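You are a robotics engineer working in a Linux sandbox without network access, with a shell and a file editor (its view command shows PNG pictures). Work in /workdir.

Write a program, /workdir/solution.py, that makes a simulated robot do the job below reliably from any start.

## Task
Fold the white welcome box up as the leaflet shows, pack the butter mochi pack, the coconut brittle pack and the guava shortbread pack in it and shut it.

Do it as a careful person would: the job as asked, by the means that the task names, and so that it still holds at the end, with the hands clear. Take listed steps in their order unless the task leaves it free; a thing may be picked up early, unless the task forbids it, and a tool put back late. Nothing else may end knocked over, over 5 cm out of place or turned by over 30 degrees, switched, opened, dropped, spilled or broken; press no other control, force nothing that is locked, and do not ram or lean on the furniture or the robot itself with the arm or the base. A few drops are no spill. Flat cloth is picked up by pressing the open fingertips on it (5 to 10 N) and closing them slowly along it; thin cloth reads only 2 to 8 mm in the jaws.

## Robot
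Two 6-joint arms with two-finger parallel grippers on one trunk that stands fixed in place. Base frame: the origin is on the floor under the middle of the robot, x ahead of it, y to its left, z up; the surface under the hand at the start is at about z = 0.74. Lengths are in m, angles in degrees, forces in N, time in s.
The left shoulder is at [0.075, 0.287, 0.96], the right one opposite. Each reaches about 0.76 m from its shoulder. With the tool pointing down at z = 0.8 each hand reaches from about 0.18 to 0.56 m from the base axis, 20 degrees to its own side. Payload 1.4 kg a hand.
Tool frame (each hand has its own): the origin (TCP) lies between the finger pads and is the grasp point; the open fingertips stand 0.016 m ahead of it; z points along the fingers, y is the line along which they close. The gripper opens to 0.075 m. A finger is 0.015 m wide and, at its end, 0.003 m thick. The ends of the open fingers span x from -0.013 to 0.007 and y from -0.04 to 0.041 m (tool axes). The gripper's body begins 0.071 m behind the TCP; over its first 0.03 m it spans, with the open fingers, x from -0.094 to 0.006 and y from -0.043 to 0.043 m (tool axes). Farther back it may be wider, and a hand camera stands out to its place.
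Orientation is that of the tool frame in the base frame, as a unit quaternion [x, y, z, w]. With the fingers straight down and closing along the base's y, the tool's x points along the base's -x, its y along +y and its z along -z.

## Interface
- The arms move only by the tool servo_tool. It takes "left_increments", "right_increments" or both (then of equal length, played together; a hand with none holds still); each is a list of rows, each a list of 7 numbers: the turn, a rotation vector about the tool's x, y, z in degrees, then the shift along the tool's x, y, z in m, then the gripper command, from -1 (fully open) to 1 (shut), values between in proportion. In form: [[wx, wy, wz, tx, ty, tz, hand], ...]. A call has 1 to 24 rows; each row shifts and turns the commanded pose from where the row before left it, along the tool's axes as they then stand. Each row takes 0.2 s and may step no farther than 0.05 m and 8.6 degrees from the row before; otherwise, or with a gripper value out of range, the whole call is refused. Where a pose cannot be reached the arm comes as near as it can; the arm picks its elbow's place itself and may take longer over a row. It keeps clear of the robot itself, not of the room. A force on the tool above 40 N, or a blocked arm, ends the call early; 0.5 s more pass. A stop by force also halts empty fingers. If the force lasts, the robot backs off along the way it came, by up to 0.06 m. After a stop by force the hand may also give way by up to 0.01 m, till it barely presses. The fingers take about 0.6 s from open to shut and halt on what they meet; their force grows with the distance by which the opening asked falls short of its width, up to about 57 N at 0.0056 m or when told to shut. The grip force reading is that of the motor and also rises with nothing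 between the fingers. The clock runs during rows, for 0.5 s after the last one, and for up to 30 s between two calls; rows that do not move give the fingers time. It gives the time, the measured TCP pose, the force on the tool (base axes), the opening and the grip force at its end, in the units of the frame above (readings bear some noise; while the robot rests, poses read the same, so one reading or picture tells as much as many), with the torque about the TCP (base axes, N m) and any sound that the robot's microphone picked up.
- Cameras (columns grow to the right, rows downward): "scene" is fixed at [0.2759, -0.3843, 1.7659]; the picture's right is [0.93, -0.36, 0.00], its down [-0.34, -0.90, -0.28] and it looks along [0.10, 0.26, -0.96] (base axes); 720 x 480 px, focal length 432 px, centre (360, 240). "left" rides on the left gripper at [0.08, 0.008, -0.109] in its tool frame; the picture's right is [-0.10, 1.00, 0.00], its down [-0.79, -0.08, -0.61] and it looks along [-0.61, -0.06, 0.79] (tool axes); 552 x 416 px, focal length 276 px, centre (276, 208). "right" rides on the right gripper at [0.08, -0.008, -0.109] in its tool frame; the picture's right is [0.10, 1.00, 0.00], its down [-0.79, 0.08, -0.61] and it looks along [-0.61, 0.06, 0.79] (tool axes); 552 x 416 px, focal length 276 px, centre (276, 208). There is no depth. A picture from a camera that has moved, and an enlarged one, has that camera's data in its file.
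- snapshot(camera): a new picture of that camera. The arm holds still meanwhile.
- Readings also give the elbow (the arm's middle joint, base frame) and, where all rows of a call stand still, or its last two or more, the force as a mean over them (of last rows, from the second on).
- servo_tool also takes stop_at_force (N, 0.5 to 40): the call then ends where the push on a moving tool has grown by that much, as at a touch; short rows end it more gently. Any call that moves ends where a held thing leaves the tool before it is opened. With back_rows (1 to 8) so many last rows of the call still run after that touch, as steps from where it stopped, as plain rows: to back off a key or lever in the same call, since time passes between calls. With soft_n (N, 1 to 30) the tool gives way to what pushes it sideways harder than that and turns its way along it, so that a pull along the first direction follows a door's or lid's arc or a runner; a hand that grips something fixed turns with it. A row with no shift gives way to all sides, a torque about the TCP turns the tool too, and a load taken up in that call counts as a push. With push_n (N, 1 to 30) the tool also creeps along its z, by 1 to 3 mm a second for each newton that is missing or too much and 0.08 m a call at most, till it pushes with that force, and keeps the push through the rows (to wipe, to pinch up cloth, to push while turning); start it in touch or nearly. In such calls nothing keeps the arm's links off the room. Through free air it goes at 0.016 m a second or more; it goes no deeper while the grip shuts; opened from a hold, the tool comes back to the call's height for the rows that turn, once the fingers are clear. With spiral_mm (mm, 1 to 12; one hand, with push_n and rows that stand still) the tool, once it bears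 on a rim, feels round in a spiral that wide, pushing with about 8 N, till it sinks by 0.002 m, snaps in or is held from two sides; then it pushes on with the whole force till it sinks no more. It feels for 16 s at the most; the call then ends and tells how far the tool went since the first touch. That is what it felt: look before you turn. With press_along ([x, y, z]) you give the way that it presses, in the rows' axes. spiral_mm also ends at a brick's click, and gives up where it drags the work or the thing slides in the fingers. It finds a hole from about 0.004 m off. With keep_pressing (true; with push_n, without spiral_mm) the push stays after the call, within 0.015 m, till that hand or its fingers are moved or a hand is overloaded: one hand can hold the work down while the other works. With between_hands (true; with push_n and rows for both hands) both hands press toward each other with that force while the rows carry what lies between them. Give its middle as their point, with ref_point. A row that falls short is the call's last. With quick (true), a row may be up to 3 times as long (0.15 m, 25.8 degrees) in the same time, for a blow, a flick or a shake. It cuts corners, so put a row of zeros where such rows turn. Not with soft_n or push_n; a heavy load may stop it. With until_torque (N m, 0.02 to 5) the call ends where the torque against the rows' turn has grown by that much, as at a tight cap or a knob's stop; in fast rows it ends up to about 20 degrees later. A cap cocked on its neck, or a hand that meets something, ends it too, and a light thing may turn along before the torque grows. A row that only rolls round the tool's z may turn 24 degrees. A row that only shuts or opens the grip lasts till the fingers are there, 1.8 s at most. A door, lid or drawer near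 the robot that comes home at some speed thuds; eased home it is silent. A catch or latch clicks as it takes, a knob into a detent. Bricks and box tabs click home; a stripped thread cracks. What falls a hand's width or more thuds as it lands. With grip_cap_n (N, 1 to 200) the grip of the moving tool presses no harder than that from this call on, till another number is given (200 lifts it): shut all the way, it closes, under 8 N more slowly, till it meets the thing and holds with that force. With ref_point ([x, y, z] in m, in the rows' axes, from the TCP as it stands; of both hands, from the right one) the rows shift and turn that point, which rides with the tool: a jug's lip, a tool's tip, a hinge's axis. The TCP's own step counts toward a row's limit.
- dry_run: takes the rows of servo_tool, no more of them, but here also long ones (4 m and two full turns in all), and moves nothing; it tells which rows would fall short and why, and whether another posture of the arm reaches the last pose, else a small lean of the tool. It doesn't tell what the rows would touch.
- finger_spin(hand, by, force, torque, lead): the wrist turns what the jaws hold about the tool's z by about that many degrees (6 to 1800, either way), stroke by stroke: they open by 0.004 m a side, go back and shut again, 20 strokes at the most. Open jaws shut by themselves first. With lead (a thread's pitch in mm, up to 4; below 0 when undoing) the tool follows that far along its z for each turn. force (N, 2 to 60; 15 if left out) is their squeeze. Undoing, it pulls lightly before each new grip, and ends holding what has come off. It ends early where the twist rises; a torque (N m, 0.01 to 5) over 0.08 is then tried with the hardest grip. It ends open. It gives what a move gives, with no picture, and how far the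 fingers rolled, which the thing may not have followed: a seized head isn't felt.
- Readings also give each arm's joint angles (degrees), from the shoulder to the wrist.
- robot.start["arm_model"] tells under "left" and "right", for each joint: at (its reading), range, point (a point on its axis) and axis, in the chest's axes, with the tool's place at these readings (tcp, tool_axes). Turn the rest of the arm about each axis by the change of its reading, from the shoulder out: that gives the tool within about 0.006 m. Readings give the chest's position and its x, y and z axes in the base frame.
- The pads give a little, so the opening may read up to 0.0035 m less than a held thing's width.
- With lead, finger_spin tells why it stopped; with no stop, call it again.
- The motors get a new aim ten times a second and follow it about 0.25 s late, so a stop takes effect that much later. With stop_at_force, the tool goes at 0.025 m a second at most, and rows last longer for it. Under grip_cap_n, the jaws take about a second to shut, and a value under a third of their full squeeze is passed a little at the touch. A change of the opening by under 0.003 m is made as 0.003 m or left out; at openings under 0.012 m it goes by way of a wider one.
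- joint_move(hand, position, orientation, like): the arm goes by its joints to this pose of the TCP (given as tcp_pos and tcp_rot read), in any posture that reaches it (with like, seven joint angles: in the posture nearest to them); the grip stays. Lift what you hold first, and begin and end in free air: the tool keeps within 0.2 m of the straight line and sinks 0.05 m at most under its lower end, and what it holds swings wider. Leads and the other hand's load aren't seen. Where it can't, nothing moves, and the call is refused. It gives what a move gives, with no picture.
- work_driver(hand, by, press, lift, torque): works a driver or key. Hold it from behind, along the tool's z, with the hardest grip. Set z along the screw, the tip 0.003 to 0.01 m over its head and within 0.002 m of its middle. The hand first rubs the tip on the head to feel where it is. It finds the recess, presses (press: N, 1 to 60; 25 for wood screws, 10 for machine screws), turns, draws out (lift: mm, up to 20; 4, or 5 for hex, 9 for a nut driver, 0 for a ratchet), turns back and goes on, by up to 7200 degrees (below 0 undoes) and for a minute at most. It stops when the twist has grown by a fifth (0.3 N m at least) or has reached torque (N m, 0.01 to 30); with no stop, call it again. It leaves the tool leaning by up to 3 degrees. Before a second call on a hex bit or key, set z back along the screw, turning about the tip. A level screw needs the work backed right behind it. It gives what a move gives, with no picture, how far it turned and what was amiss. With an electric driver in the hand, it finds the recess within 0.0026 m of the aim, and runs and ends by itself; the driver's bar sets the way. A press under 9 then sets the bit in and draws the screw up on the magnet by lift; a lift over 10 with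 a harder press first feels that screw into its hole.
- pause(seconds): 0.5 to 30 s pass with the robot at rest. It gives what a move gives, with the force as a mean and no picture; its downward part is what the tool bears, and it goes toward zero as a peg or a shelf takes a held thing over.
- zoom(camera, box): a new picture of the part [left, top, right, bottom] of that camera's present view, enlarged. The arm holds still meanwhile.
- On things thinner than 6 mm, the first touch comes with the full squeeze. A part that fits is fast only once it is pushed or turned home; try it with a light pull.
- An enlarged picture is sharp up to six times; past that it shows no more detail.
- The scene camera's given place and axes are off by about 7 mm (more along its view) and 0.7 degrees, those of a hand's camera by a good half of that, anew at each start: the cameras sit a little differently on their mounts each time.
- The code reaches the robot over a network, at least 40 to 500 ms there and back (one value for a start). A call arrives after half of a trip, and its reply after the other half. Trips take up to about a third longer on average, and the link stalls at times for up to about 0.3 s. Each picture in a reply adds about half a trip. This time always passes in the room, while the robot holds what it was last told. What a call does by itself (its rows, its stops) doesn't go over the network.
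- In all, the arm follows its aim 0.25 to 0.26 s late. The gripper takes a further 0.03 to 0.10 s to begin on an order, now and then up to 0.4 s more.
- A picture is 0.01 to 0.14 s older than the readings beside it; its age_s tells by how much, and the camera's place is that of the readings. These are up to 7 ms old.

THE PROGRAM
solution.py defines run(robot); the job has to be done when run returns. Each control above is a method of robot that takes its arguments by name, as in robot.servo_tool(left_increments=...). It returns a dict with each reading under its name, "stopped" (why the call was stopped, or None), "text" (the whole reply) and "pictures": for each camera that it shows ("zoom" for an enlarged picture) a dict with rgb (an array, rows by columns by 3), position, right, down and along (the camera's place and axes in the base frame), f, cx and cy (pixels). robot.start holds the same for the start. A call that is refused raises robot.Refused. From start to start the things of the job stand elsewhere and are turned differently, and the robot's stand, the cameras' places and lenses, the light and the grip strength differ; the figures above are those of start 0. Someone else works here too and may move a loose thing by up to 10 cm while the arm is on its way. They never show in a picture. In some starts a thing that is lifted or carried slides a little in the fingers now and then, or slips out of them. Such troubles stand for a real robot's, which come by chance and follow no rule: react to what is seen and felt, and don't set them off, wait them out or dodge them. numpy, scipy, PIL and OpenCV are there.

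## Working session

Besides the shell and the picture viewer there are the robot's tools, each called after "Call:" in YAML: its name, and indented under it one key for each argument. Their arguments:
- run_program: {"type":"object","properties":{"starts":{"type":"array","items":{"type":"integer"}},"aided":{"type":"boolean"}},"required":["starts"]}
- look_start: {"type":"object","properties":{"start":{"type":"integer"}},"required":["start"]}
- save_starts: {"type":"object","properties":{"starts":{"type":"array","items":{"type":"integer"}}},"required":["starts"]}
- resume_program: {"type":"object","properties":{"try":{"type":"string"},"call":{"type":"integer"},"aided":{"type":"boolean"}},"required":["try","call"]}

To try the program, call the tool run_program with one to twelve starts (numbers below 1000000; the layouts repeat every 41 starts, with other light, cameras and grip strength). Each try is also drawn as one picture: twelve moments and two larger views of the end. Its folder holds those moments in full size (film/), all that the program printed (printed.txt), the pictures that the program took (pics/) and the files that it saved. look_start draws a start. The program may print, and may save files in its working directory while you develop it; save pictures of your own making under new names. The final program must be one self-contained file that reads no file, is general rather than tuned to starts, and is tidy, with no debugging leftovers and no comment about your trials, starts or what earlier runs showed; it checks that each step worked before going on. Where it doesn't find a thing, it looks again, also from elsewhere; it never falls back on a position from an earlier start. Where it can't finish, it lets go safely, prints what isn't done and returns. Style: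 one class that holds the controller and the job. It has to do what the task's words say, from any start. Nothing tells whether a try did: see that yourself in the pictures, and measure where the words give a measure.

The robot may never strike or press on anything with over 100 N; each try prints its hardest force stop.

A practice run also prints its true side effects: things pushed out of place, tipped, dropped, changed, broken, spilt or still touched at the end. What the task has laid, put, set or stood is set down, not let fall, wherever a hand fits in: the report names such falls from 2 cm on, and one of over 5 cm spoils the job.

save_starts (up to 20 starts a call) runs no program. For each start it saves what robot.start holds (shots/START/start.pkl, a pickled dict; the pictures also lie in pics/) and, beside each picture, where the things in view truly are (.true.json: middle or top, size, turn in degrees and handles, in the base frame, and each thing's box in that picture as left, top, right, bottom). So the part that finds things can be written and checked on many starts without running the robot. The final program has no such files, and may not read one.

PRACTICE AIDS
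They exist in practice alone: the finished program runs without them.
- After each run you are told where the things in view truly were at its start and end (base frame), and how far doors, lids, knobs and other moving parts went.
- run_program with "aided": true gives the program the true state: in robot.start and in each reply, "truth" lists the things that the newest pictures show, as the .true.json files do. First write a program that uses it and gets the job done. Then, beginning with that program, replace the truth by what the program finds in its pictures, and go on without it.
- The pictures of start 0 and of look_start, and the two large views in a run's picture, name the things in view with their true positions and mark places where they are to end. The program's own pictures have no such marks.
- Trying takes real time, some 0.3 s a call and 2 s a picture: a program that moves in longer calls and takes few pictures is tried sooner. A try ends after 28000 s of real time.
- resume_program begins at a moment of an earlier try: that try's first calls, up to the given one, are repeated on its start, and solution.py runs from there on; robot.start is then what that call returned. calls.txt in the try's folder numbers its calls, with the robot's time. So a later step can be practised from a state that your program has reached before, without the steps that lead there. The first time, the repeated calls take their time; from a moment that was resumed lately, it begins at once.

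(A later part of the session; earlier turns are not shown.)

```bash
cd /workdir; cat dev/arms.py
```

```text
from eyes import *

# What may be amiss in an arm, as mean and spread: the joints' zeros (degrees), their sag (degrees per N m),
# and the shift (mm) and turn (degrees) of its camera on the mount.
FLAW_MEAN = np.r_[np.zeros(6), 0, 0.05, 0.12, 0.2, 0.6, 0, np.zeros(6)]
FLAW_SPREAD = np.r_[[1.5] * 6, 0.01, 0.03, 0.06, 0.2, 0.3, 0.01, [3] * 3, [0.35] * 3]
LEVEL = (0, 0)
FLAT = np.r_[10, 10, 4, [0.01] * len(CREASES)]


class Arms:
    def __init__(self, robot):
        self.robot = robot
        self.reading = robot.start
        chest = np.array(robot.start["chest position"])
        self.arms, self.flaws, self.mounts = {}, {}, {}
        for hand in HANDS:
            model = robot.start["arm_model"][hand]
            axes = np.array(model["axis"])[JOINTS]
            self.arms[hand] = dict(
                at=np.radians(np.array(model["at"])[JOINTS]),
                range=np.radians(np.array(model["range"])[JOINTS]),
                point=np.array(model["point"])[JOINTS] + chest,
                axis=axes / np.linalg.norm(axes, axis=1)[:, None],
                tcp=np.array(model["tcp"]) + chest,
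                rot=Rotation.from_matrix(np.array(model["tool_axes"]).T).as_matrix())
            self.flaws[hand] = FLAW_MEAN.copy()
            view, (p, rot) = make_view(robot.start["pictures"][hand], True), self.read(hand)
            self.mounts[hand] = rot.T @ (view["eye"] - p / MM), rot.T @ view["rot"]
        self.sent = {hand: self.read(hand) for hand in HANDS}
        self.command = {hand: self.pose(hand) for hand in HANDS}
        self.opening = {hand: 75.0 for hand in HANDS}
        self.shape = np.r_[450.0, -150.0, 180.0, np.zeros(len(CREASES))]
        self.heard = ""
        self.depth = 0.605
        self.places = {}
        self.row = 0.0
        self.holder = None

    # ---------------------------------------------------------------- the arms

    def read(self, hand):
        return (np.array(self.reading[hand + "_tcp_pos"]),
                Rotation.from_quat(self.reading[hand + "_tcp_rot"]).as_matrix())

    def pose(self, hand):
        """Where the tool truly is."""
        (p, rot), (shift, twist) = self.read(hand), self.error(hand, self.joints(hand))
        return p + shift, twist @ rot

    def joints(self, hand):
        return np.radians(np.array(self.reading[hand + "_joint angles"])[JOINTS])

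    def width(self, hand):
        return self.reading[hand + "_grip_width"] / MM

    def force(self, hand):
        return np.array(self.reading[hand + "_force"])

    def shoulder(self, hand):
        return self.arms[hand]["point"][0] * [1, 1, 0]

    def forward(self, hand, q):
        """Place and orientation of the tool, and a point on each joint's axis with that axis."""
        arm = self.arms[hand]
        rot, shift, points, axes = np.eye(3), np.zeros(3), [], []
        for point, axis, angle in zip(arm["point"], arm["axis"], q - arm["at"]):
            points.append(rot @ point + shift)
            axes.append(rot @ axis)
            rot = rot @ cv2.Rodrigues(axis * angle)[0]
            shift = points[-1] - rot @ point
        return rot @ arm["tcp"] + shift, rot @ arm["rot"], np.array(points), np.array(axes)

    def error(self, hand, q, flaws=None):
        """The shift and the turn from where the tool is read to where it is, at these joint angles."""
        flaws = self.flaws[hand] if flaws is None else flaws
        p, rot, points, axes = self.forward(hand, q)
        masses = [(1, 1.0, (points[1] + points[2]) / 2), (2, 1.3, 0.7 * points[2] + 0.3 * points[3]),
                  (3, 0.4, points[3]), (4, 0.4, points[4]), (5, 0.8, p - 0.1 * rot[:, 2])]
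        torque = sum(9.8 * mass * np.sum(np.cross(UP, at - points) * axes, 1) * (np.arange(6) <= joint)
                     for joint, mass, at in masses)
        true, true_rot, _, _ = self.forward(hand, q + np.radians(flaws[:6] + flaws[6:12] * torque))
        return true - p, true_rot @ rot.T

    def inverse(self, hand, p, rot, q=None):
        """Joint angles for a pose, and how far inside their ranges they are (below 0: out of reach)."""
        arm = self.arms[hand]
        low, high = arm["range"].T
        offset = np.radians(self.flaws[hand][:6])
        if q is None:
            out = p - 0.2 * rot[:, 2] - self.shoulder(hand)
            q = np.r_[np.arctan2(out[1], out[0]), np.radians([30, 100, 60, 90, 0])]
            q[0] *= np.sign(arm["axis"][0, 2])
            _, now_rot, _, axes = self.forward(hand, q)
            twist = now_rot.T @ rot
            q[5] = np.arctan2(twist[1, 0] - twist[0, 1], twist[0, 0] + twist[1, 1]) * (axes[5] @ now_rot[:, 2])
        for _ in range(30):
            now, now_rot, points, axes = self.forward(hand, q + offset)
            error = np.r_[p - now, 0.2 * np.radians(spin_of(rot @ now_rot.T))]
            if np.linalg.norm(error) < 1e-4:
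                return q, min(np.degrees(np.minimum(q - low, high - q).min()), (self.depth - points[4, 0]) / MM / 2)
            jacobian = np.vstack([np.cross(axes, now - points).T, 0.2 * axes.T])
            step = jacobian.T @ np.linalg.solve(jacobian @ jacobian.T + 1e-4 * np.eye(6), error)
            q = np.clip(q + step * min(1, 0.4 / np.abs(step).max()), low, high)
        return q, -np.linalg.norm(error) / MM

    def room(self, hand, poses):
        """The least margin of the joints along these poses, in degrees."""
        q, least = None, 180
        for pose in poses:
            q, margin = self.inverse(hand, pose[0], pose[1], q)
            least = min(least, margin)
        return least

    def within_reach(self, hand, p, rot, seed=None):
        """The place nearest to p, toward the shoulder, that the tool can take, with its joint angles."""
        back = unit((self.shoulder(hand) - p) * [1, 1, 0])
        for nearer in np.arange(0, 0.12, 0.012):
            q, margin = self.inverse(hand, p + back * nearer, rot, seed)
            if margin > 3:
                return p + back * nearer, q
        return p, self.inverse(hand, p, rot, seed)[0]

    def eased(self, hand, tip, rot, margin=8, most=64):
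        """This orientation, pointed away from the shoulder as far as the arm needs to bring the fingertips there."""
        axis, best = np.cross(tip - self.shoulder(hand), UP), (-np.inf, rot)
        for more in range(0, most, 4):
            tilted = turn(axis, more) @ rot
            spare = self.inverse(hand, tip - tilted[:, 2] * TIP, tilted)[1]
            if spare > best[0]:
                best = spare + 1, tilted
            if spare > margin:
                break
        return best[1]

    def bearing(self, hand, p, rot, force, at=None):
        """The command that makes the soft arm push with this force while the tool is at (p, rot)."""
        q, _ = self.inverse(hand, p, rot, self.joints(hand))
        now, now_rot, points, axes = self.forward(hand, q)
        at = p + rot[:, 2] * TIP if at is None else at
        torque = np.cross(axes, at + now - p - points) @ force
        bent, bent_rot, _, _ = self.forward(hand, q + torque * (1 / STIFFNESS + np.radians(self.flaws[hand][6:12])))
        return p + bent - now, bent_rot @ now_rot.T @ rot

    def rows(self, hand, way, step, sweep, count):
        """The rows that take the tool through these true poses, each with the opening to have on the way there."""
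        p0, rot0 = self.sent[hand]
        q, rows = self.joints(hand), []
        for p, rot, *opening in way:
            self.command[hand] = p, rot
            if opening:
                self.opening[hand] = float(np.clip(opening[0], 0, 75))
            q, _ = self.inverse(hand, p, rot, q)
            shift, twist = self.error(hand, q)
            p, rot = p - shift, twist.T @ rot
            angles = spin_of(rot0.T @ rot)
            n = int(max(count, np.ceil(np.linalg.norm(p - p0) / step), np.ceil(np.linalg.norm(angles) / sweep)))
            for i in range(n):
                here = rot0 @ spin(angles * i / n)
                rows.append([float(v) for v in (*angles / n, *here.T @ (p - p0) / n, 1 - self.opening[hand] / 37.5)])
            p0, rot0 = p, rot
        self.sent[hand] = p0, rot0
        return rows

    def move(self, hand, way, step=0.03, sweep=7.0, count=1, **options):
        """Runs a hand through a list of (place, orientation[, opening]); False if it fell short."""
        rows = self.rows(hand, way, step, sweep, count)
        for first in range(0, len(rows), 24):
            self.reading = self.robot.servo_tool(**{hand + "_increments": rows[first:first + 24]}, **options)
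            self.heard += "".join(line for line in self.reading["text"].splitlines() if "heard" in line)
            if self.reading["stopped"] or hand + " hand out of reach" in self.reading["text"]:
                self.regain(hand)
                return False
        return True

    def regain(self, stopped):
        """A call that ends early leaves the hands commanded to where they are: one that held the box presses again."""
        for hand in HANDS:
            if hand == stopped or self.force(hand)[2] < 14:
                self.sent[hand], self.command[hand] = self.read(hand), self.pose(hand)
                if hand == self.holder != stopped:
                    self.bear_down(hand)

    def bear_down(self, hand):
        """Holds the box down with a hand that touches it."""
        self.holder = None
        p, rot = self.pose(hand)[0], self.command[hand][1]
        self.move(hand, [self.bearing(hand, p + UP * 2 * MM, rot, -23 * UP)], count=3)
        self.holder = hand

    def shift(self, hand, by, **options):
        p, rot = self.command[hand]
        return self.move(hand, [(p + by, rot)], **options)

    def jaws(self, hand, opening, **options):
        return self.move(hand, [(*self.command[hand], opening)], **options)

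    def wait(self, seconds):
        self.reading = self.robot.pause(seconds=seconds)

    def follow(self, hand, way, tries=1, limit=14, sink=3, most=np.inf):
        """Goes through the poses one by one and makes up for the soft arm's lag; False if it is borne up too hard."""
        lag = self.command[hand][0] - self.pose(hand)[0]
        for p, rot, *opening in way:
            for _ in range(tries):
                lag = np.clip(lag / MM, [-limit, -limit, -sink], [limit, limit, 12]) * MM
                for _ in range(3):
                    self.move(hand, [(p + lag, rot, *opening)], step=0.012)
                    if "left the tool" not in self.reading["text"]:
                        break
                miss = p - self.pose(hand)[0]
                lag += 0.9 * miss
                if np.linalg.norm(miss) < 1.5 * MM:
                    break
            self.trace(None, miss, hand)
            if self.force(hand)[2] > most:
                return False
        return True

    def raised(self, hand, p, rot, height):
        """The pose over this one with the fingertips at that height or more, and its joint angles."""
        tip = p + rot[:, 2] * TIP
        tip[2] = max(tip[2], height)
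        rot = self.eased(hand, tip, rot, 7, 32)
        p, q = self.within_reach(hand, tip - rot[:, 2] * TIP, rot)
        return p, rot, q

    def travel(self, hand, p, rot, opening, height=0.845):
        """Goes up to a free height, across with the wrist turning the way it can, and down to the pose."""
        for _ in range(3):
            p0, rot0 = self.pose(hand)
            self.sent[hand] = self.sent[hand] if np.linalg.norm(self.command[hand][0] - p0) < 0.03 else self.read(hand)
            start, start_rot, q0 = self.raised(hand, p0, rot0, height)
            end, end_rot, q1 = self.raised(hand, p, rot, height)
            n = int(max(1, np.ceil(np.degrees(np.abs(q1 - q0).max()) / 12)))
            way = [(start, start_rot)]
            for s in np.arange(1, n) / n:
                between = self.raised(hand, start + s * (end - start), self.forward(hand, q0 + s * (q1 - q0))[1], 0)
                way.append((*between[:2], opening))
            way.append((end, end_rot, opening))
            shares = np.minimum(np.array([26, 14, 6, 0]) * MM / (np.linalg.norm(end - p) + 1e-6), 1)
            way += [(p + s * (end - p), rot @ spin(s * spin_of(rot.T @ end_rot))) for s in shares]
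            if self.move(hand, way, step=0.035, sweep=8, grip_cap_n=200):
                return True
        return False

    def touch(self, hand, depth=16, step=1.2):
        """Lowers the hand till it bears on something."""
        for _ in range(int(depth / step)):
            self.shift(hand, -UP * step * MM)
            if self.force(hand)[2] > 8:
                return
        raise RuntimeError("the %s hand found nothing under it" % hand)

    def lift(self, hand, by=60):
        """Takes the load off a pressing hand where it stands, then raises it."""
        p, rot = self.pose(hand)
        self.holder = None if hand == self.holder else self.holder
        top, _ = self.within_reach(hand, p + UP * by * MM, rot, self.joints(hand))
        self.move(hand, [(p + UP * 2 * MM, rot), (p + UP * 8 * MM, rot), (top, rot)], count=2)

    def park(self, hand, height=0.845):
        side = 1 if hand == "left" else -1
        self.travel(hand, np.array([0.25, side * 0.42, 0.97]), frame(-UP, np.array([-1.0, -side * 0.5, 0])), 75, height)

    # ---------------------------------------------------------------- the box's frame

    def axes(self):
        return turn(UP, self.shape[2])

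    def at(self, x, y, z=0.0):
        """A point of the box's frame (mm) in the base frame."""
        return UP * TABLE + (np.r_[self.shape[:2], 0] + self.axes() @ [x, y, z]) * MM

    def along(self, x, y, z=0.0):
        return self.axes() @ unit([x, y, z])

    def angle(self, name):
        return self.shape[2 + PANELS.index(name)]

    def bent(self, angles):
        """The present shape with these creases at other angles."""
        shape = self.shape.copy()
        for name, angle in angles.items():
            shape[2 + PANELS.index(name)] = angle
        return shape

    def panel(self, name, angle=None):
        """A panel's crease point and its unit vectors: to the free edge, along the crease, out of its inner face."""
        _, point, outward, _ = CREASES[name]
        rot, shift = (part[PANELS.index(name)] for part in layout(self.bent({} if angle is None else {name: angle})))
        out = rot @ [*outward, 0]
        return (rot @ [*point, CARD / 2] + shift) * MM, out, np.cross(out, rot[:, 2]), rot[:, 2]

    # ---------------------------------------------------------------- seeing

    def camera(self, hand, tool, q, flaws):
        """Place (mm) and axes of a hand's camera, and the true TCP, from the tool's pose as it is read."""
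        shift, twist = self.error(hand, q, flaws)
        p, rot = (tool[0] + shift) / MM, twist @ tool[1]
        eye, axes = self.mounts[hand]
        return dict(eye=p + rot @ (eye + flaws[12:15]), rot=rot @ spin(flaws[15:]) @ axes, pivot=p)

    def view(self, hand):
        view = make_view(self.robot.snapshot(camera=hand)["pictures"][hand], True)
        eye, axes = self.mounts[hand]
        rot = view["rot"] @ axes.T
        view.update(hand=hand, tool=((view["eye"] - rot @ eye) * MM, rot), q=self.joints(hand),
                    spread=[0.3, 0.3, 1.2, 0.3, 0.3, 0.2])
        return {**view, **self.camera(hand, view["tool"], view["q"], self.flaws[hand])}

    def overview(self, middle, size):
        """The scene camera's enlarged view of the table around this point, this far to each side."""
        whole = make_view(self.robot.start["pictures"]["scene"], False)
        corners = pixels(whole, np.array([middle / MM + [x * size[0], y * size[1], 0] for x in (-1, 1) for y in (-1, 1)]))
        frame_size = np.array(whole["blind"].shape[::-1])
        half = frame_size * min(0.5, np.max(np.ptp(corners, axis=0) / frame_size) / 2)
        centre = np.clip((corners.max(0) + corners.min(0)) / 2, half, frame_size - half)
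        reply = self.robot.zoom(camera="scene", box=[int(v) for v in (*centre - half, *centre + half)])
        view = make_view(reply["pictures"]["zoom"], False)
        return {**view, "pivot": view["eye"], "spread": [0.1, 0.1, 8, 0.01, 0.01, 0.01]}

    def locate(self, view, tries, spread, panels=None, enough=0.62):
        """The shape that fits a view best, the view put right, and the share of the box's rims that it bears out.

        Each try is a tilt of the camera and a search (reach, swing, gap); they end once the share is enough."""
        best = -np.inf, self.shape.copy(), view, 0
        for tilt, *area in tries:
            tilted = displaced(view, np.r_[0, 0, 0, tilt, 0])
            for shape in search(tilted, self.shape, *area, panels) if area else [self.shape]:
                shape, seen, _ = refine(tilted, shape, spread, panels=panels)
                good, total = agreement(seen, shape, panels)
                if good - 0.4 * total > best[0]:
                    best = good - 0.4 * total, shape, seen, good / (total + 8)
            if best[3] > enough:
                break
        return best[1:]

    def find_blank(self):
        for hand in HANDS:
            self.park(hand)
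        view = self.overview(np.array([0.45, -0.2, TABLE]), (280, 480))
        self.shape, _, share = self.locate(view, [(LEVEL, (160, 240), 54, 8)], FLAT)
        self.depth = max(self.depth, self.shape[0] * MM + 0.12)
        self.note("blank", self.shape[:3], share)
        if share < 0.6:
            raise RuntimeError("the flat box is not to be seen")

    def fit(self, view, loose):
        """The box's shape in a view, the view put right and the share of rims borne out, leaving out loose creases."""
        spread = np.r_[(2, 2, 0.7) if self.holder else (10, 10, 4), np.where(self.shape[3:] > 5, 2.5, 1)]
        tries = [(LEVEL,), (LEVEL, 30, 10, 5), (LEVEL, 128, 36, 8)][:1 if self.holder else 3]
        return self.locate(view, tries, spread, ~carried(loose))

    def glance(self, hand, *loose, least=0.58):
        """Takes the box's shape from the hand's picture if that shows it plainly, and gives the picture."""
        shape, seen, share = self.fit(self.view(hand), loose)
        if share > least:
            self.shape = shape
            return seen

    def look(self, hand, *loose):
        """Finds the box in the hand's picture, if need be from higher up and from other sides."""
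        seen, side = self.glance(hand, *loose), 1 if hand == "right" else -1
        for x, roll, least in ((0, 0, 0.55), (60, 50, 0.5), (0, -40, 0.45)):
            if not seen:
                rot = frame(-UP, turn(UP, side * roll) @ [-1, 0, 0])
                self.hover(hand, self.at(x, side * 100, 210), rot, self.opening[hand], 0.93)
                seen = self.glance(hand, *loose, least=least)
        if not seen:
            raise RuntimeError("the box is not to be made out")
        return seen

    def measure(self, hand, spots, ranges, height=215):
        """Looks down from over these spots (x, y, roll) and finds the angles of creases, each within its range.

        One view alone is misled by a panel that it sees square on or edge-on."""
        sights, index = [], [2 + PANELS.index(name) for name in ranges]
        for x, y, roll in spots:
            self.hover(hand, self.at(x, y, height), frame(-UP, self.along(cos(roll), sin(roll))), 75,
                       TABLE + (105 if height < 250 else 250) * MM)
            sights.append((self.look(hand, *ranges), self.shape.copy()))

        def merit(angles):
            merits = []
            for seen, shape in sights:
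                shape[index] = angles
                good, total = agreement(seen, shape, carried(ranges))
                merits.append((good - 0.4 * total) * min(1, 0.2 + max(breadth(seen, shape, name) for name in ranges) / 14))
            return sum(merits)

        self.shape[index] = max(itertools.product(*(range(*limits) for limits in ranges.values())), key=merit)

    def hover(self, hand, p, rot, opening, height=0.845):
        self.travel(hand, *self.raised(hand, p, rot, height)[:2], opening, height)

    def approach(self, hand, target, opening, height=0.845):
        """Goes over the pose that target() gives, looks at the box from there, and goes down to where it then is."""
        for _ in range(0 if self.holder else 4):
            p, rot = target()[:2]
            self.hover(hand, p, rot, opening, height)
            self.look(hand)
            if np.linalg.norm(target()[0] - p) < 20 * MM:
                break
        p, rot = target()[:2]
        heights = [up * MM for up in (55, 45, 30, 15, 0) if not up or self.room(hand, [(p + UP * up * MM, rot)]) > 4]
        self.travel(hand, p + UP * heights[0], rot, opening, height)
        self.follow(hand, [(p + UP * up, rot) for up in heights[1:]])

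    def calibrate(self):
        """Looks at the flat blank with both hands from several postures, and finds what is amiss in the arms."""
        sights, tips = [], {}
        stations = {"right": [(40, 0, 110, 0, 0, 90), (0, -40, 60, 0, 0, 45), (60, -40, 170, -35, -20, 45),
                              (120, 200, 110, -35, 0, 45), (120, 40, 60, 0, 25, -45), (0, -40, 60, 20, 0, -45),
                              (60, -60, 110, -30, -15, -90), (120, 160, 60, -15, 25, -90)],
                    "left": [(60, -60, 110, 10, 10, 0), (120, -20, 110, -15, -15, 0), (170, -60, 60, 45, 25, 45),
                             (0, -40, 60, 45, -20, 45), (-40, -80, 60, -15, 25, 45), (170, -200, 170, -20, 25, 0),
                             (0, -200, 110, 45, 0, -90), (120, -40, 150, -15, 25, -90)]}
        for hand, spots in stations.items():
            lights = []
            for x, y, z, lean, pitch, roll in spots:
                upright = frame(-UP, turn(UP, roll) @ [-1, 0, 0])
                rot = self.eased(hand, self.at(x, y, z), spin([-lean, -pitch, 0]) @ upright)
                if self.inverse(hand, self.at(x, y, z), rot)[1] < 3:
                    continue
                self.travel(hand, self.at(x, y, z) - rot[:, 2] * TIP, rot, 75)
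                view = self.view(hand)
                lights.append(view["light"])
                view["spread"] = [0.3, 0.3, 8, 2.5, 2.5, 0.3]
                tilts = [LEVEL] + [(3 * cos(a), 3 * sin(a)) for a in range(0, 360, 60)]
                shape, seen, _ = self.locate(view, [(tilt, 54, 9, 6) for tilt in tilts], FLAT, enough=0.8)
                shape, seen, information = refine({**seen, "spread": [8, 8, 8, 3, 3, 3]}, shape, FLAT * 1e-4)
                good, total = agreement(seen, shape)
                self.note(hand, "%.2f %.2f %d" % (0, good / max(total, 1), total), shape[:3] - self.shape[:3])
                if good > 0.8 * total > 50:
                    scatter = np.linalg.inv(information[-6:, -6:]) + np.diag([0.5] * 3 + [0.1] * 3) ** 2
                    sights.append((seen, shape, np.linalg.inv(np.linalg.cholesky(scatter))))
                    tips[hand] = {**view, "light": np.percentile(lights, 70, axis=0)}
                    self.adjust(sights, tips if len(lights) > 2 else {})
            self.park(hand)
            if sum(seen["hand"] == hand for seen, _, _ in sights) < 3:
                raise RuntimeError("the %s hand's camera cannot make out the box" % hand)

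    def adjust(self, sights, tips):
        """Fits the arms' flaws and the blank's pose to where the cameras saw themselves and the fingertips."""
        corners = np.array([[5.5, -39.5, TIP / MM], [5.5, 39.5, TIP / MM]])

        def tip_pixels(hand, flaws):
            eye, axes = self.mounts[hand]
            return pixels({**tips[hand], "eye": eye + flaws[12:15], "rot": spin(flaws[15:]) @ axes}, corners)

        seen_tips = {hand: [fingertip(tips[hand]["light"], near) for near in tip_pixels(hand, FLAW_MEAN)] for hand in tips}

        def misfits(x):
            flaws = dict(zip(HANDS, x[3:].reshape(2, -1)))
            parts = [(x[:3] - self.shape[:3]) / [30, 30, 3]] + [(f - FLAW_MEAN) / FLAW_SPREAD for f in flaws.values()]
            parts += [np.ravel(tip_pixels(hand, flaws[hand]) - seen_tips[hand]) for hand in tips]
            for seen, shape, whiten in sights:
                camera = self.camera(seen["hand"], seen["tool"], seen["q"], flaws[seen["hand"]])
                rot = turn(UP, shape[2] - x[2])
                eye = rot @ (camera["eye"] - [*x[:2], 0]) + [*shape[:2], 0]
                twist = rot @ camera["rot"] @ seen["rot"].T
                parts.append(whiten @ np.r_[eye + twist @ (seen["pivot"] - seen["eye"]) - seen["pivot"], spin_of(twist)])
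            return np.concatenate(parts)

        fit = least_squares(misfits, np.r_[self.shape[:3], np.ravel([self.flaws[hand] for hand in HANDS])],
                            loss="soft_l1", f_scale=2, max_nfev=12)
        self.shape[:3] = fit.x[:3]
        self.flaws = dict(zip(HANDS, fit.x[3:].reshape(2, -1)))
        self.command = {hand: self.pose(hand) for hand in HANDS}
        self.fitted = fit

    def note(self, *words):
        pass

    def trace(self, name, miss, hand="right"):
        pass
```

```bash
cd /workdir; sed -n 1,400p dev/box.py
```

```text
from arms import *


def finger_points():
    """Points on the two shut fingers, in the tool's axes, from the middle of their tips."""
    back = np.arange(0, 0.07, 0.002)
    return np.array([(x, side * (0.003 + 0.21 * b), -b) for b in back
                     for x in (0.007, -0.008 - 0.7 * b) for side in (-1, 1)])


def gripper_points(opening):
    """Points on the gripper and its camera (mm), in the tool's axes, from the middle of the fingertips."""
    fingers = [(x, side * (opening / 2 + 3 + 0.21 * b), -b) for b in range(0, 90, 3)
               for x in np.linspace(7, -10 - 0.9 * b, 5) for side in (-1, 1)]
    return np.array(fingers + [(x, y, -112) for x in range(40, 101, 5) for y in (-22, 22)])


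def pack_pose(place, grip, up=0.0):
    """The tool's pose for a pack at this place; the grip is its pitch, its lean and its shift along the pack."""
    pitch, lean, shift = grip
    axes = turn(UP, place[2])
    rot = axes @ spin([lean, 0, 0]) @ spin([0, pitch, 0]) @ frame(-UP, np.array([1.0, 0, 0]))
    height = max(7, 3 + 30 * abs(sin(lean))) + 7 * abs(sin(pitch)) + up
    return (np.r_[place[:2], height] + axes @ [shift, 0, 0]) * MM + UP * TABLE - rot[:, 2] * TIP, rot


def vantages(name):
    """Two spots from which a crease's angle shows well: over it, and well inside it."""
    _, (_, y), (across, along), _ = CREASES[name]
    if across:
        return [(across * x, min(y + 85, 250), 90) for x in (95, -38)]
    return [(0, y - along * inside, 0) for inside in (15, 130)]


class Box(Arms):
    def pinch(self, name, over, dwell, bias):
        """Pins a panel's parent with one finger and works the panel up with the other.

        A low panel is taken by its free edge and rocked up; one that stands is folded over and held there.
        On a flat one both fingers must touch down, one on the card and one on the desk: the bias tilts the hand."""
        hand = "right"
        _, point, outward, depth = CREASES[name]
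        angle = self.angle(name)
        flat, low = angle < 9, angle < 45
        near = self.along(*outward)[0] < -0.7
        inset = 14 if flat else min(66 - depth * max(cos(angle - 8), 0), depth + 8)
        opening = depth + 23 if flat else 75
        level = bias - np.degrees(CARD / opening) if flat else 0
        steepest = 32 if near else 38 if flat else 44

        def pose(lean, width, pitch, side, up=0.0):
            inward = -self.along(*outward)
            axis = np.cross(UP, inward)
            rot = turn(axis, lean) @ turn(inward, pitch) @ frame(-UP, side * axis)
            middle = self.at(*point, CARD + up) + (inward * inset - turn(axis, lean) @ inward * width / 2) * MM
            return middle - rot @ [0.007 if side * pitch < 0 else -0.008 if pitch else 0, 0, TIP], rot

        def ease(grip):
            ends = pose(level, opening, *grip, 15), pose(steepest, depth, *grip)
            return min(self.room(hand, ends), 4) - abs(grip[0]) / 20 + 0.01 * self.room(hand, ends[:1])

        pitches = (0, 8, -8) if flat else (0, 12, -12, 24, -24)
        grip = max(((pitch, side) for pitch in pitches for side in (1, -1)), key=ease)
        self.approach(hand, lambda: pose(level, opening, *grip, 4), opening)
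        self.touch(hand)
        load, pivot = 25, self.at(*point, CARD) - self.along(*outward) * inset * MM
        borne = self.bearing(hand, *pose(level, opening, *grip), -self.force(hand)[2] * UP, pivot)
        up = (self.command[hand][0] - borne[0])[2] / MM
        self.note(name, grip, "ease %.1f up %.1f" % (ease(grip), up))

        def pressed(lean, width, shove=0.0, short=0.0):
            """The tool leant about its pinned finger, with the jaws told to close this much past the width."""
            push = -load * UP - shove * self.along(*outward)
            return (*self.bearing(hand, *pose(lean, width, *grip, up), push, pivot), width - short)

        def press(*step, gain=0.15, **options):
            nonlocal up
            self.move(hand, [pressed(*step)], **options)
            up = np.clip(up - gain * (load - self.force(hand)[2]), -8, 12)
            self.trace(name, step[0])

        for count in (4, 1):
            press(level, opening, gain=0.3, count=count, grip_cap_n=200)
        if low:
            lean = level
            for _ in range(8):
                before = self.width(hand)
                press(lean, before - 2, 0, 8, count=2, grip_cap_n=14)
                if before - self.width(hand) < 1:
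                    if before < opening - 5 or not flat:
                        break
                    lean += 0.8
            pinned, leans = self.width(hand) - depth * cos(angle), np.linspace(0, steepest - level, 9)[1:]
            rises = np.minimum(depth * sin(angle) + pinned * sin(leans), depth)
            widths = pinned * cos(leans) + np.sqrt(depth ** 2 - rises ** 2) - leans / 9
            self.move(hand, [pressed(level + lean, width, 5, 8) for lean, width in zip(leans, widths)], sweep=4.5)
            lean = steepest
        else:
            for bend in np.linspace(30, over, 8):
                x, z = 0.75 * depth * cos(bend) + inset, 0.75 * depth * sin(bend) - CARD
                x = max(x, 9)
                lean = np.clip(np.degrees(np.arctan2(z, x)), 0, steepest)
                press(lean, x / cos(lean), np.interp(bend, (50, 110, 150, 175), (0, 9, 9, 5)), count=2, grip_cap_n=30)
        self.wait(4 if low else dwell)
        self.trace(name, 99)
        load = 16
        self.move(hand, [pressed(lean, width, 2) for width in np.linspace(self.width(hand), 75, 11)[1:]], grip_cap_n=200)
        self.lift(hand, 20)
        self.measure(hand, vantages(name), {name: (max(int(angle) - 12, -2), 116, 2)})
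        print()

    def crease(self, name, x, over, dwell, rest):
        """With the box at this x, folds a panel up from the desk and bends it over, so that it stays standing."""
        for attempt, bias in enumerate((-0.5, -1.3, 0.3) * 4):
            self.station(x, 25 if attempt else 10)
            self.pinch(name, over, dwell, bias)
            if self.angle(name) > rest:
                return
        raise RuntimeError("the %s would not fold up" % name)

    def station(self, x, within=10):
        """Brings the box to this x in its row, square to the robot as soon as it has a wall to be moved by."""
        centre = np.array([x, self.row])
        if self.angle("right side") > 55:
            self.carry(centre, 180, within)
        else:
            self.slide(centre, max(within, 18))

    def slide(self, centre, within):
        """Slides the flat blank over the table with two fingertips pressed on its base."""
        hand = "right"
        for _ in range(3):
            if np.linalg.norm(centre - self.shape[:2] * MM) < within * MM:
                return
            self.approach(hand, lambda: (self.at(25, 0, 8) + UP * TIP, frame(-UP, self.along(1, 0))), 75)
            self.touch(hand)
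            p, rot = self.pose(hand)
            way = np.r_[centre - self.shape[:2] * MM, 0]
            length = np.linalg.norm(way) / MM
            twist = np.clip(wrap(180 - self.shape[2]), -0.3 * length, 0.3 * length)
            self.move(hand, [self.bearing(hand, p, rot, -20 * UP)])
            self.move(hand, [self.bearing(hand, p + way * s, turn(UP, twist * s) @ rot, 12 * unit(way) - 20 * UP)
                             for s in np.linspace(0, 1.1, 7)], count=2)
            self.trace("right side", 0)
            self.shape[:3] += *(self.pose(hand)[0] - p)[:2] / MM, twist / 2
            self.lift(hand, 80)
            self.look(hand)

    def carry(self, centre, yaw, within):
        """Moves the box over the table by the side wall that faces the robot."""
        hand = "right"

        def poses(side):
            way, twist = np.r_[centre - self.shape[:2] * MM, 0], wrap(yaw - self.shape[2])
            p, middle = self.at(88.5, 0, 18) + UP * TIP, self.at(0, 0)
            return [(middle + way * s + turn(UP, twist * s) @ (p - middle),
                     turn(UP, twist * s) @ frame(-UP, self.along(0, side))) for s in np.linspace(0, 1, 6)]

        for _ in range(3):
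            if np.linalg.norm(centre / MM - self.shape[:2]) < within and abs(wrap(yaw - self.shape[2])) < within / 2:
                return
            side = max((1, -1), key=lambda side: self.room(hand, poses(side)))
            self.approach(hand, lambda: (poses(side)[0][0] + self.along(1, 0) * 6 * MM, poses(side)[0][1]), 40)
            self.move(hand, [(*poses(side)[0], 0)], count=6, grip_cap_n=25)
            if self.width(hand) > 1:
                self.move(hand, poses(side), step=0.012, sweep=4)
                self.follow(hand, poses(side)[-1:], tries=3, sink=0)
                self.shape[:3] = *centre / MM, yaw
            self.jaws(hand, 30, count=2, grip_cap_n=200)
            self.lift(hand, 50)
            self.measure(hand, vantages("right side")[1:], {"right side": (50, 104, 2)})

    def apart(self, hand, poses, least):
        """An orientation, leaning away from the other hand, with which all of poses(orientation) are in reach."""
        side = 1 if hand == "right" else -1
        away = unit((poses(np.eye(3))[0][0] - self.shoulder(hand)) * [1, 1, 0])
        best = -np.inf, None
        for more in range(0, 56, 4):
            rot = frame(self.along(0, side) * -np.tan(np.radians(least)) + away * np.tan(np.radians(more)) - UP,
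                        self.along(1, 0))
            way = poses(rot)
            spare = self.room(hand, [(way[0][0] + UP * 45 * MM, way[0][1])] + way)
            if spare > best[0]:
                best = spare + 1, rot
            if spare > 8:
                break
        return best[1]

    def hold(self, hand, x, y):
        """Pins the base to the table with the shut fingers."""
        def pose(rot):
            return self.at(x, y, CARD + 5) - rot[:, 2] * TIP, rot

        rot = self.apart(hand, lambda rot: [pose(rot)], 18)
        self.approach(hand, lambda: pose(rot), 0)
        self.touch(hand)
        self.bear_down(hand)
        self.trace("right side", 0, hand)

    def withdraw(self, hand):
        """Takes a hand up and out of the other one's way."""
        if self.pose(hand)[0][2] < 0.86:
            self.lift(hand, 70)
        p = self.at(40, 230 if hand == "right" else -320, 200)
        self.hover(hand, p, frame(-UP, self.along(1, 0)), self.opening[hand])

    def bend_over(self, name, over):
        """Pushes a standing side over and down with the shut right fingers, so that it springs back to square."""
        hand, first, depth = "right", min(self.angle(name) - 8, 80), CREASES[name][3]

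        def pose(angle, rot, clear=0.0):
            hinge, out, _, normal = self.panel(name, angle)
            radius, points = depth - np.interp(angle, (70, 135), (18, 12)), finger_points() @ rot.T
            points = points[points @ out < (depth + 1 - radius) * MM + max(0, np.min(points @ out))]
            tip = hinge + (self.along(0, 1) * 50 + out * radius - normal * (CARD / 2 + clear)) * MM
            return tip - normal * np.max(points @ normal) - rot[:, 2] * TIP, rot

        angles = np.linspace(first, 135, 6)[1:]
        rot = self.apart(hand, lambda rot: [pose(first, rot, 7)] + [pose(a, rot) for a in angles], 10)
        self.approach(hand, lambda: pose(first, rot, 7), 0)
        self.follow(hand, [pose(a, rot) for a in angles])
        lead = 0.0
        for angle, push in np.linspace((135, 6), (over, 22), 8)[1:]:
            _, out, _, normal = self.panel(name, angle)
            p, lateral = pose(angle, rot)[0], min(push + 2, 18)
            self.move(hand, [self.bearing(hand, p + out * lead, rot, normal * [lateral, lateral, push])], count=2)
            lead = np.clip(lead + 0.5 * (p - self.pose(hand)[0]) @ out, -8 * MM, 8 * MM)
            self.trace(name, angle)
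            self.note("%.0f" % (lead / MM))
        self.wait(4)
        self.move(hand, [pose(a, rot, 4) for a in (135, 110, 92)], count=2)
        self.lift(hand)
        front, back = (ear for ear in CREASES if CREASES[ear][0] == name)
        self.measure(hand, vantages(name), {name: (64, 108, 2), back: (-60, 10, 4)})
        self.shape = self.bent({front: self.angle(back)})
        print()

    def fold_ear(self, name, hand, dwell):
        """Sweeps an ear in and far past square with the shut fingers, while the other hand holds the base."""
        wall, (side, end), _, length = CREASES[name]
        sign = np.sign(side)

        def pose(angle, rot, clear=0.0):
            height = np.interp(angle, (0, 60, 150), (12, 22, 11))
            radius = np.interp(angle, (30, 90), (length - 10, 38))
            hinge = self.at(sign * (88 + 45 * cos(self.angle(wall)) * (1 if clear else 0.4)), end, height)
            if sign > 0:
                rot = rot @ turn(UP, -np.sign(end) * np.interp(angle, (30, 150), (-45, 0)))
            else:
                pitch = np.degrees(np.arcsin(rot[:, 2] @ self.along(-1, 0)))
                rot = turn(self.along(0, 1), max(0, np.interp(angle, (20, 100), (0, 25)) - pitch)) @ rot
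            fold = turn(UP, sign * np.sign(end) * angle)
            out, normal = fold @ self.along(0, end), fold @ self.along(-sign, 0)
            points = finger_points() @ rot.T
            points = points[points[:, 2] < (48 - height if clear else 42 - height) * MM]
            tip = (hinge + out * (radius * MM - np.mean(points @ out))
                   - normal * ((CARD / 2 + clear) * MM + np.max(points @ normal)))
            return tip - rot[:, 2] * TIP, rot

        first = min(self.angle(name) - 5, 80)
        angles = np.r_[np.arange(first + 20, 152, 24), 160, 160]
        rot = self.apart(hand, lambda rot: [pose(first, rot, 9)] + [pose(a, rot) for a in angles[::2]], 10)
        self.approach(hand, lambda: pose(first, rot, 9), 0)
        self.follow(hand, [pose(a, rot) for a in angles])
        if dwell:
            self.wait(dwell)
        self.move(hand, [pose(a, rot, 4) for a in (120, 85)])
        self.lift(hand, 50)
        self.measure(hand, [(np.clip(side, -20, 65), 1.7 * end, 0)], {name: (-60, 112, 2)})
        print()

    def front_pose(self, u, z, lean, width, pitch):
        """The left tool with its inner fingertip u inside the front crease and z over the table."""
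        rot = turn(self.along(0, 1), pitch) @ turn(self.along(1, 0), lean) @ frame(-UP, self.along(1, 0))
        inner = np.sign(rot[:, 1] @ self.along(0, 1)) * rot[:, 1]
        return self.at(0, u - 91.5, z) - inner * width / 2 * MM - rot[:, 2] * TIP, rot, width

    def front_way(self, rows):
        """The left tool's poses for rows of front_pose, pitched outward as far as the arm needs to reach them."""
        for pitch in range(0, 44, 4):
            way = [self.front_pose(*row, pitch) for row in rows]
            if self.room("left", way) > 7:
                break
        return way

    def wall_grip(self, y, out=0.0):
        """The right tool's pose for gripping the side wall that faces the robot."""
        p = self.at(88.5 + out, y, 18) + UP * TIP
        return p, max((frame(-UP, self.along(0, side)) for side in (1, -1)), key=lambda rot: self.room("right", [(p, rot)]))

    def fold_sides(self):
        self.survey(PACKS)
        rows = [row for row in self.shape[1] - np.arange(0, 41, 10) if row == self.shape[1] or row > -250]
        self.row = max(rows, key=lambda row: min(self.gap(np.array([400, row, 180])), 6)) * MM
        self.note("row", self.row)
        self.crease("right side", min(0.45, self.shape[0] * MM), 135, 4, 62)
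        self.crease("left side", 0.40, 135, 4, 62)

    def square_sides(self):
        """Bends both sides far over, while the left hand holds the base, so that they stand square."""
        self.station(np.interp(self.row, (-0.26, -0.19), (0.385, 0.415)))
        for name, x in (("right side", 0), ("left side", 42)):
            self.withdraw("right")
            if self.holder:
                self.lift("left")
            self.hold("left", x, -40)
            for over in (157, 162, 166):
                self.bend_over(name, over)
                if self.angle(name) > 89:
                    break
            else:
                raise RuntimeError("the %s would not stand square" % name)

    def fold_ears(self):
        for end, pusher, dwell, rest in (("back", "right", 3, 83), ("front", "left", 0, 76)):
            if end == "front":
                self.withdraw("left")
                self.hold("right", 0, 40)
            for name in ("right %s ear" % end, "left %s ear" % end):
                for _ in range(4):
                    self.fold_ear(name, pusher, dwell)
                    if self.angle(name) > rest:
                        break
                else:
                    raise RuntimeError("the %s would not fold in" % name)
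        self.withdraw("right")
        self.shape = self.bent({side: min(self.angle(side), 87) for side in ("right side", "left side")})

    def reach_under(self):
        """Tips the tray back by its near wall and slips the left fingers under the inner wall's free end."""
        rows = [(-116, 30, 53, 0), (-92, 29, 53, 0), (-70, 29, 53, 0), (-69, 46, 46, 0), (-58, 60, 38, 0), (-38, 72, 33, 0),
                (-20, 76, 30, 0), (-60, 62, 38, 0), (-110, 55, 40, 0)]
        self.station(np.interp(self.row, (-0.26, -0.19), (0.385, 0.415)), 35)
        self.hover("left", *self.front_way(rows)[0])
        self.look("left")
        way = self.front_way(rows)
        self.approach("right", lambda: self.wall_grip(0, 2), 45)
        p, rot = self.wall_grip(0)
        self.move("right", [(p, rot, 0)], count=6, grip_cap_n=30)
        hinge, tilt = self.at(0, 91.5), turn(self.along(1, 0), -13)
        self.move("right", [(hinge + tilt @ (p - hinge) + UP * 3 * MM, tilt @ rot)], count=5)
        self.state()
        self.travel("left", *way[0])
        self.follow("left", way[1:3])
        self.move("right", [(p, rot)], count=5)
        self.follow("left", way[3:7])
        self.wait(4)
        self.move("left", way[7:])
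        self.jaws("right", 40, count=2, grip_cap_n=200)
        self.lift("right")
        self.measure("left", [(0, -170, 0)], {"front wall": (0, 70, 2)})

    def roll(self, rows):
        """Takes the inner wall over the ears along these rows, clamps it to the front wall and draws it down."""
        hand = "left"
        rows = rows + [(21, 34, 17, 45), (18, 23, 10, 37), (16, 13, 4, 32), (15, 6, 2, 30), (15, 18, 2, 30)]
        self.withdraw(hand)
        self.hold("right", 0, 45)
        self.hover(hand, *self.front_way(rows)[0])
        self.glance(hand, "front wall")
        *way, high = self.front_way(rows)
        self.approach(hand, lambda: way[0], way[0][2])
        self.follow(hand, way[1:-5])
        self.follow(hand, way[-5:], limit=0)
        self.jaws(hand, 4, count=7)
        self.trace("wall top", 0, hand)
        for _ in range(3):
            if "click" not in self.heard:
                self.draw_down(*high[:2])
        self.jaws(hand, 30, count=3, grip_cap_n=200)
        self.lift(hand)
        self.withdraw(hand)
        self.lift("right")
        self.shape = self.bent({"front wall": 90, "wall top": 85, "inner wall": 92, "right side": 90, "left side": 90,
                                "right front ear": 90, "left front ear": 90})

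    def draw_down(self, p, rot):
        """Bears down on the clamped walls and eases the grip till the fingers slip and drag the inner one along."""
        hand = "left"
        self.jaws(hand, 16, count=3, grip_cap_n=200)
        self.move(hand, [(p, rot, 16), (p, rot, 0)], count=4)
        self.trace("wall top", 101, hand)
        for cap in [22] * 8 + [18] * 3 + [15, 15, 12, 12, 9, 9, 6, 6]:
            self.shift(hand, -UP * 2.5 * MM * (self.force(hand)[2] < 21), grip_cap_n=cap)
            self.trace("wall top", cap, hand)
            if "click" in self.heard or self.pose(hand)[0][2] < p[2] - 11 * MM:
                break
        self.move(hand, [(self.pose(hand)[0] - UP * 2 * MM, rot)])

    def seat(self):
        """Presses the wall top down, so that the tabs go right home."""
        hand = "right"
        rot = turn(self.along(1, 0), -7) @ frame(-UP, self.along(0, 1))
        self.approach(hand, lambda: (self.at(0, -84.5, 57) - rot[:, 2] * TIP, rot), 0)
        self.touch(hand)
        p = self.pose(hand)[0]
        for load in (14, 22):
            self.move(hand, [self.bearing(hand, p, rot, -load * UP)], count=2)
            self.trace("wall top", load)
        self.lift(hand)
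```

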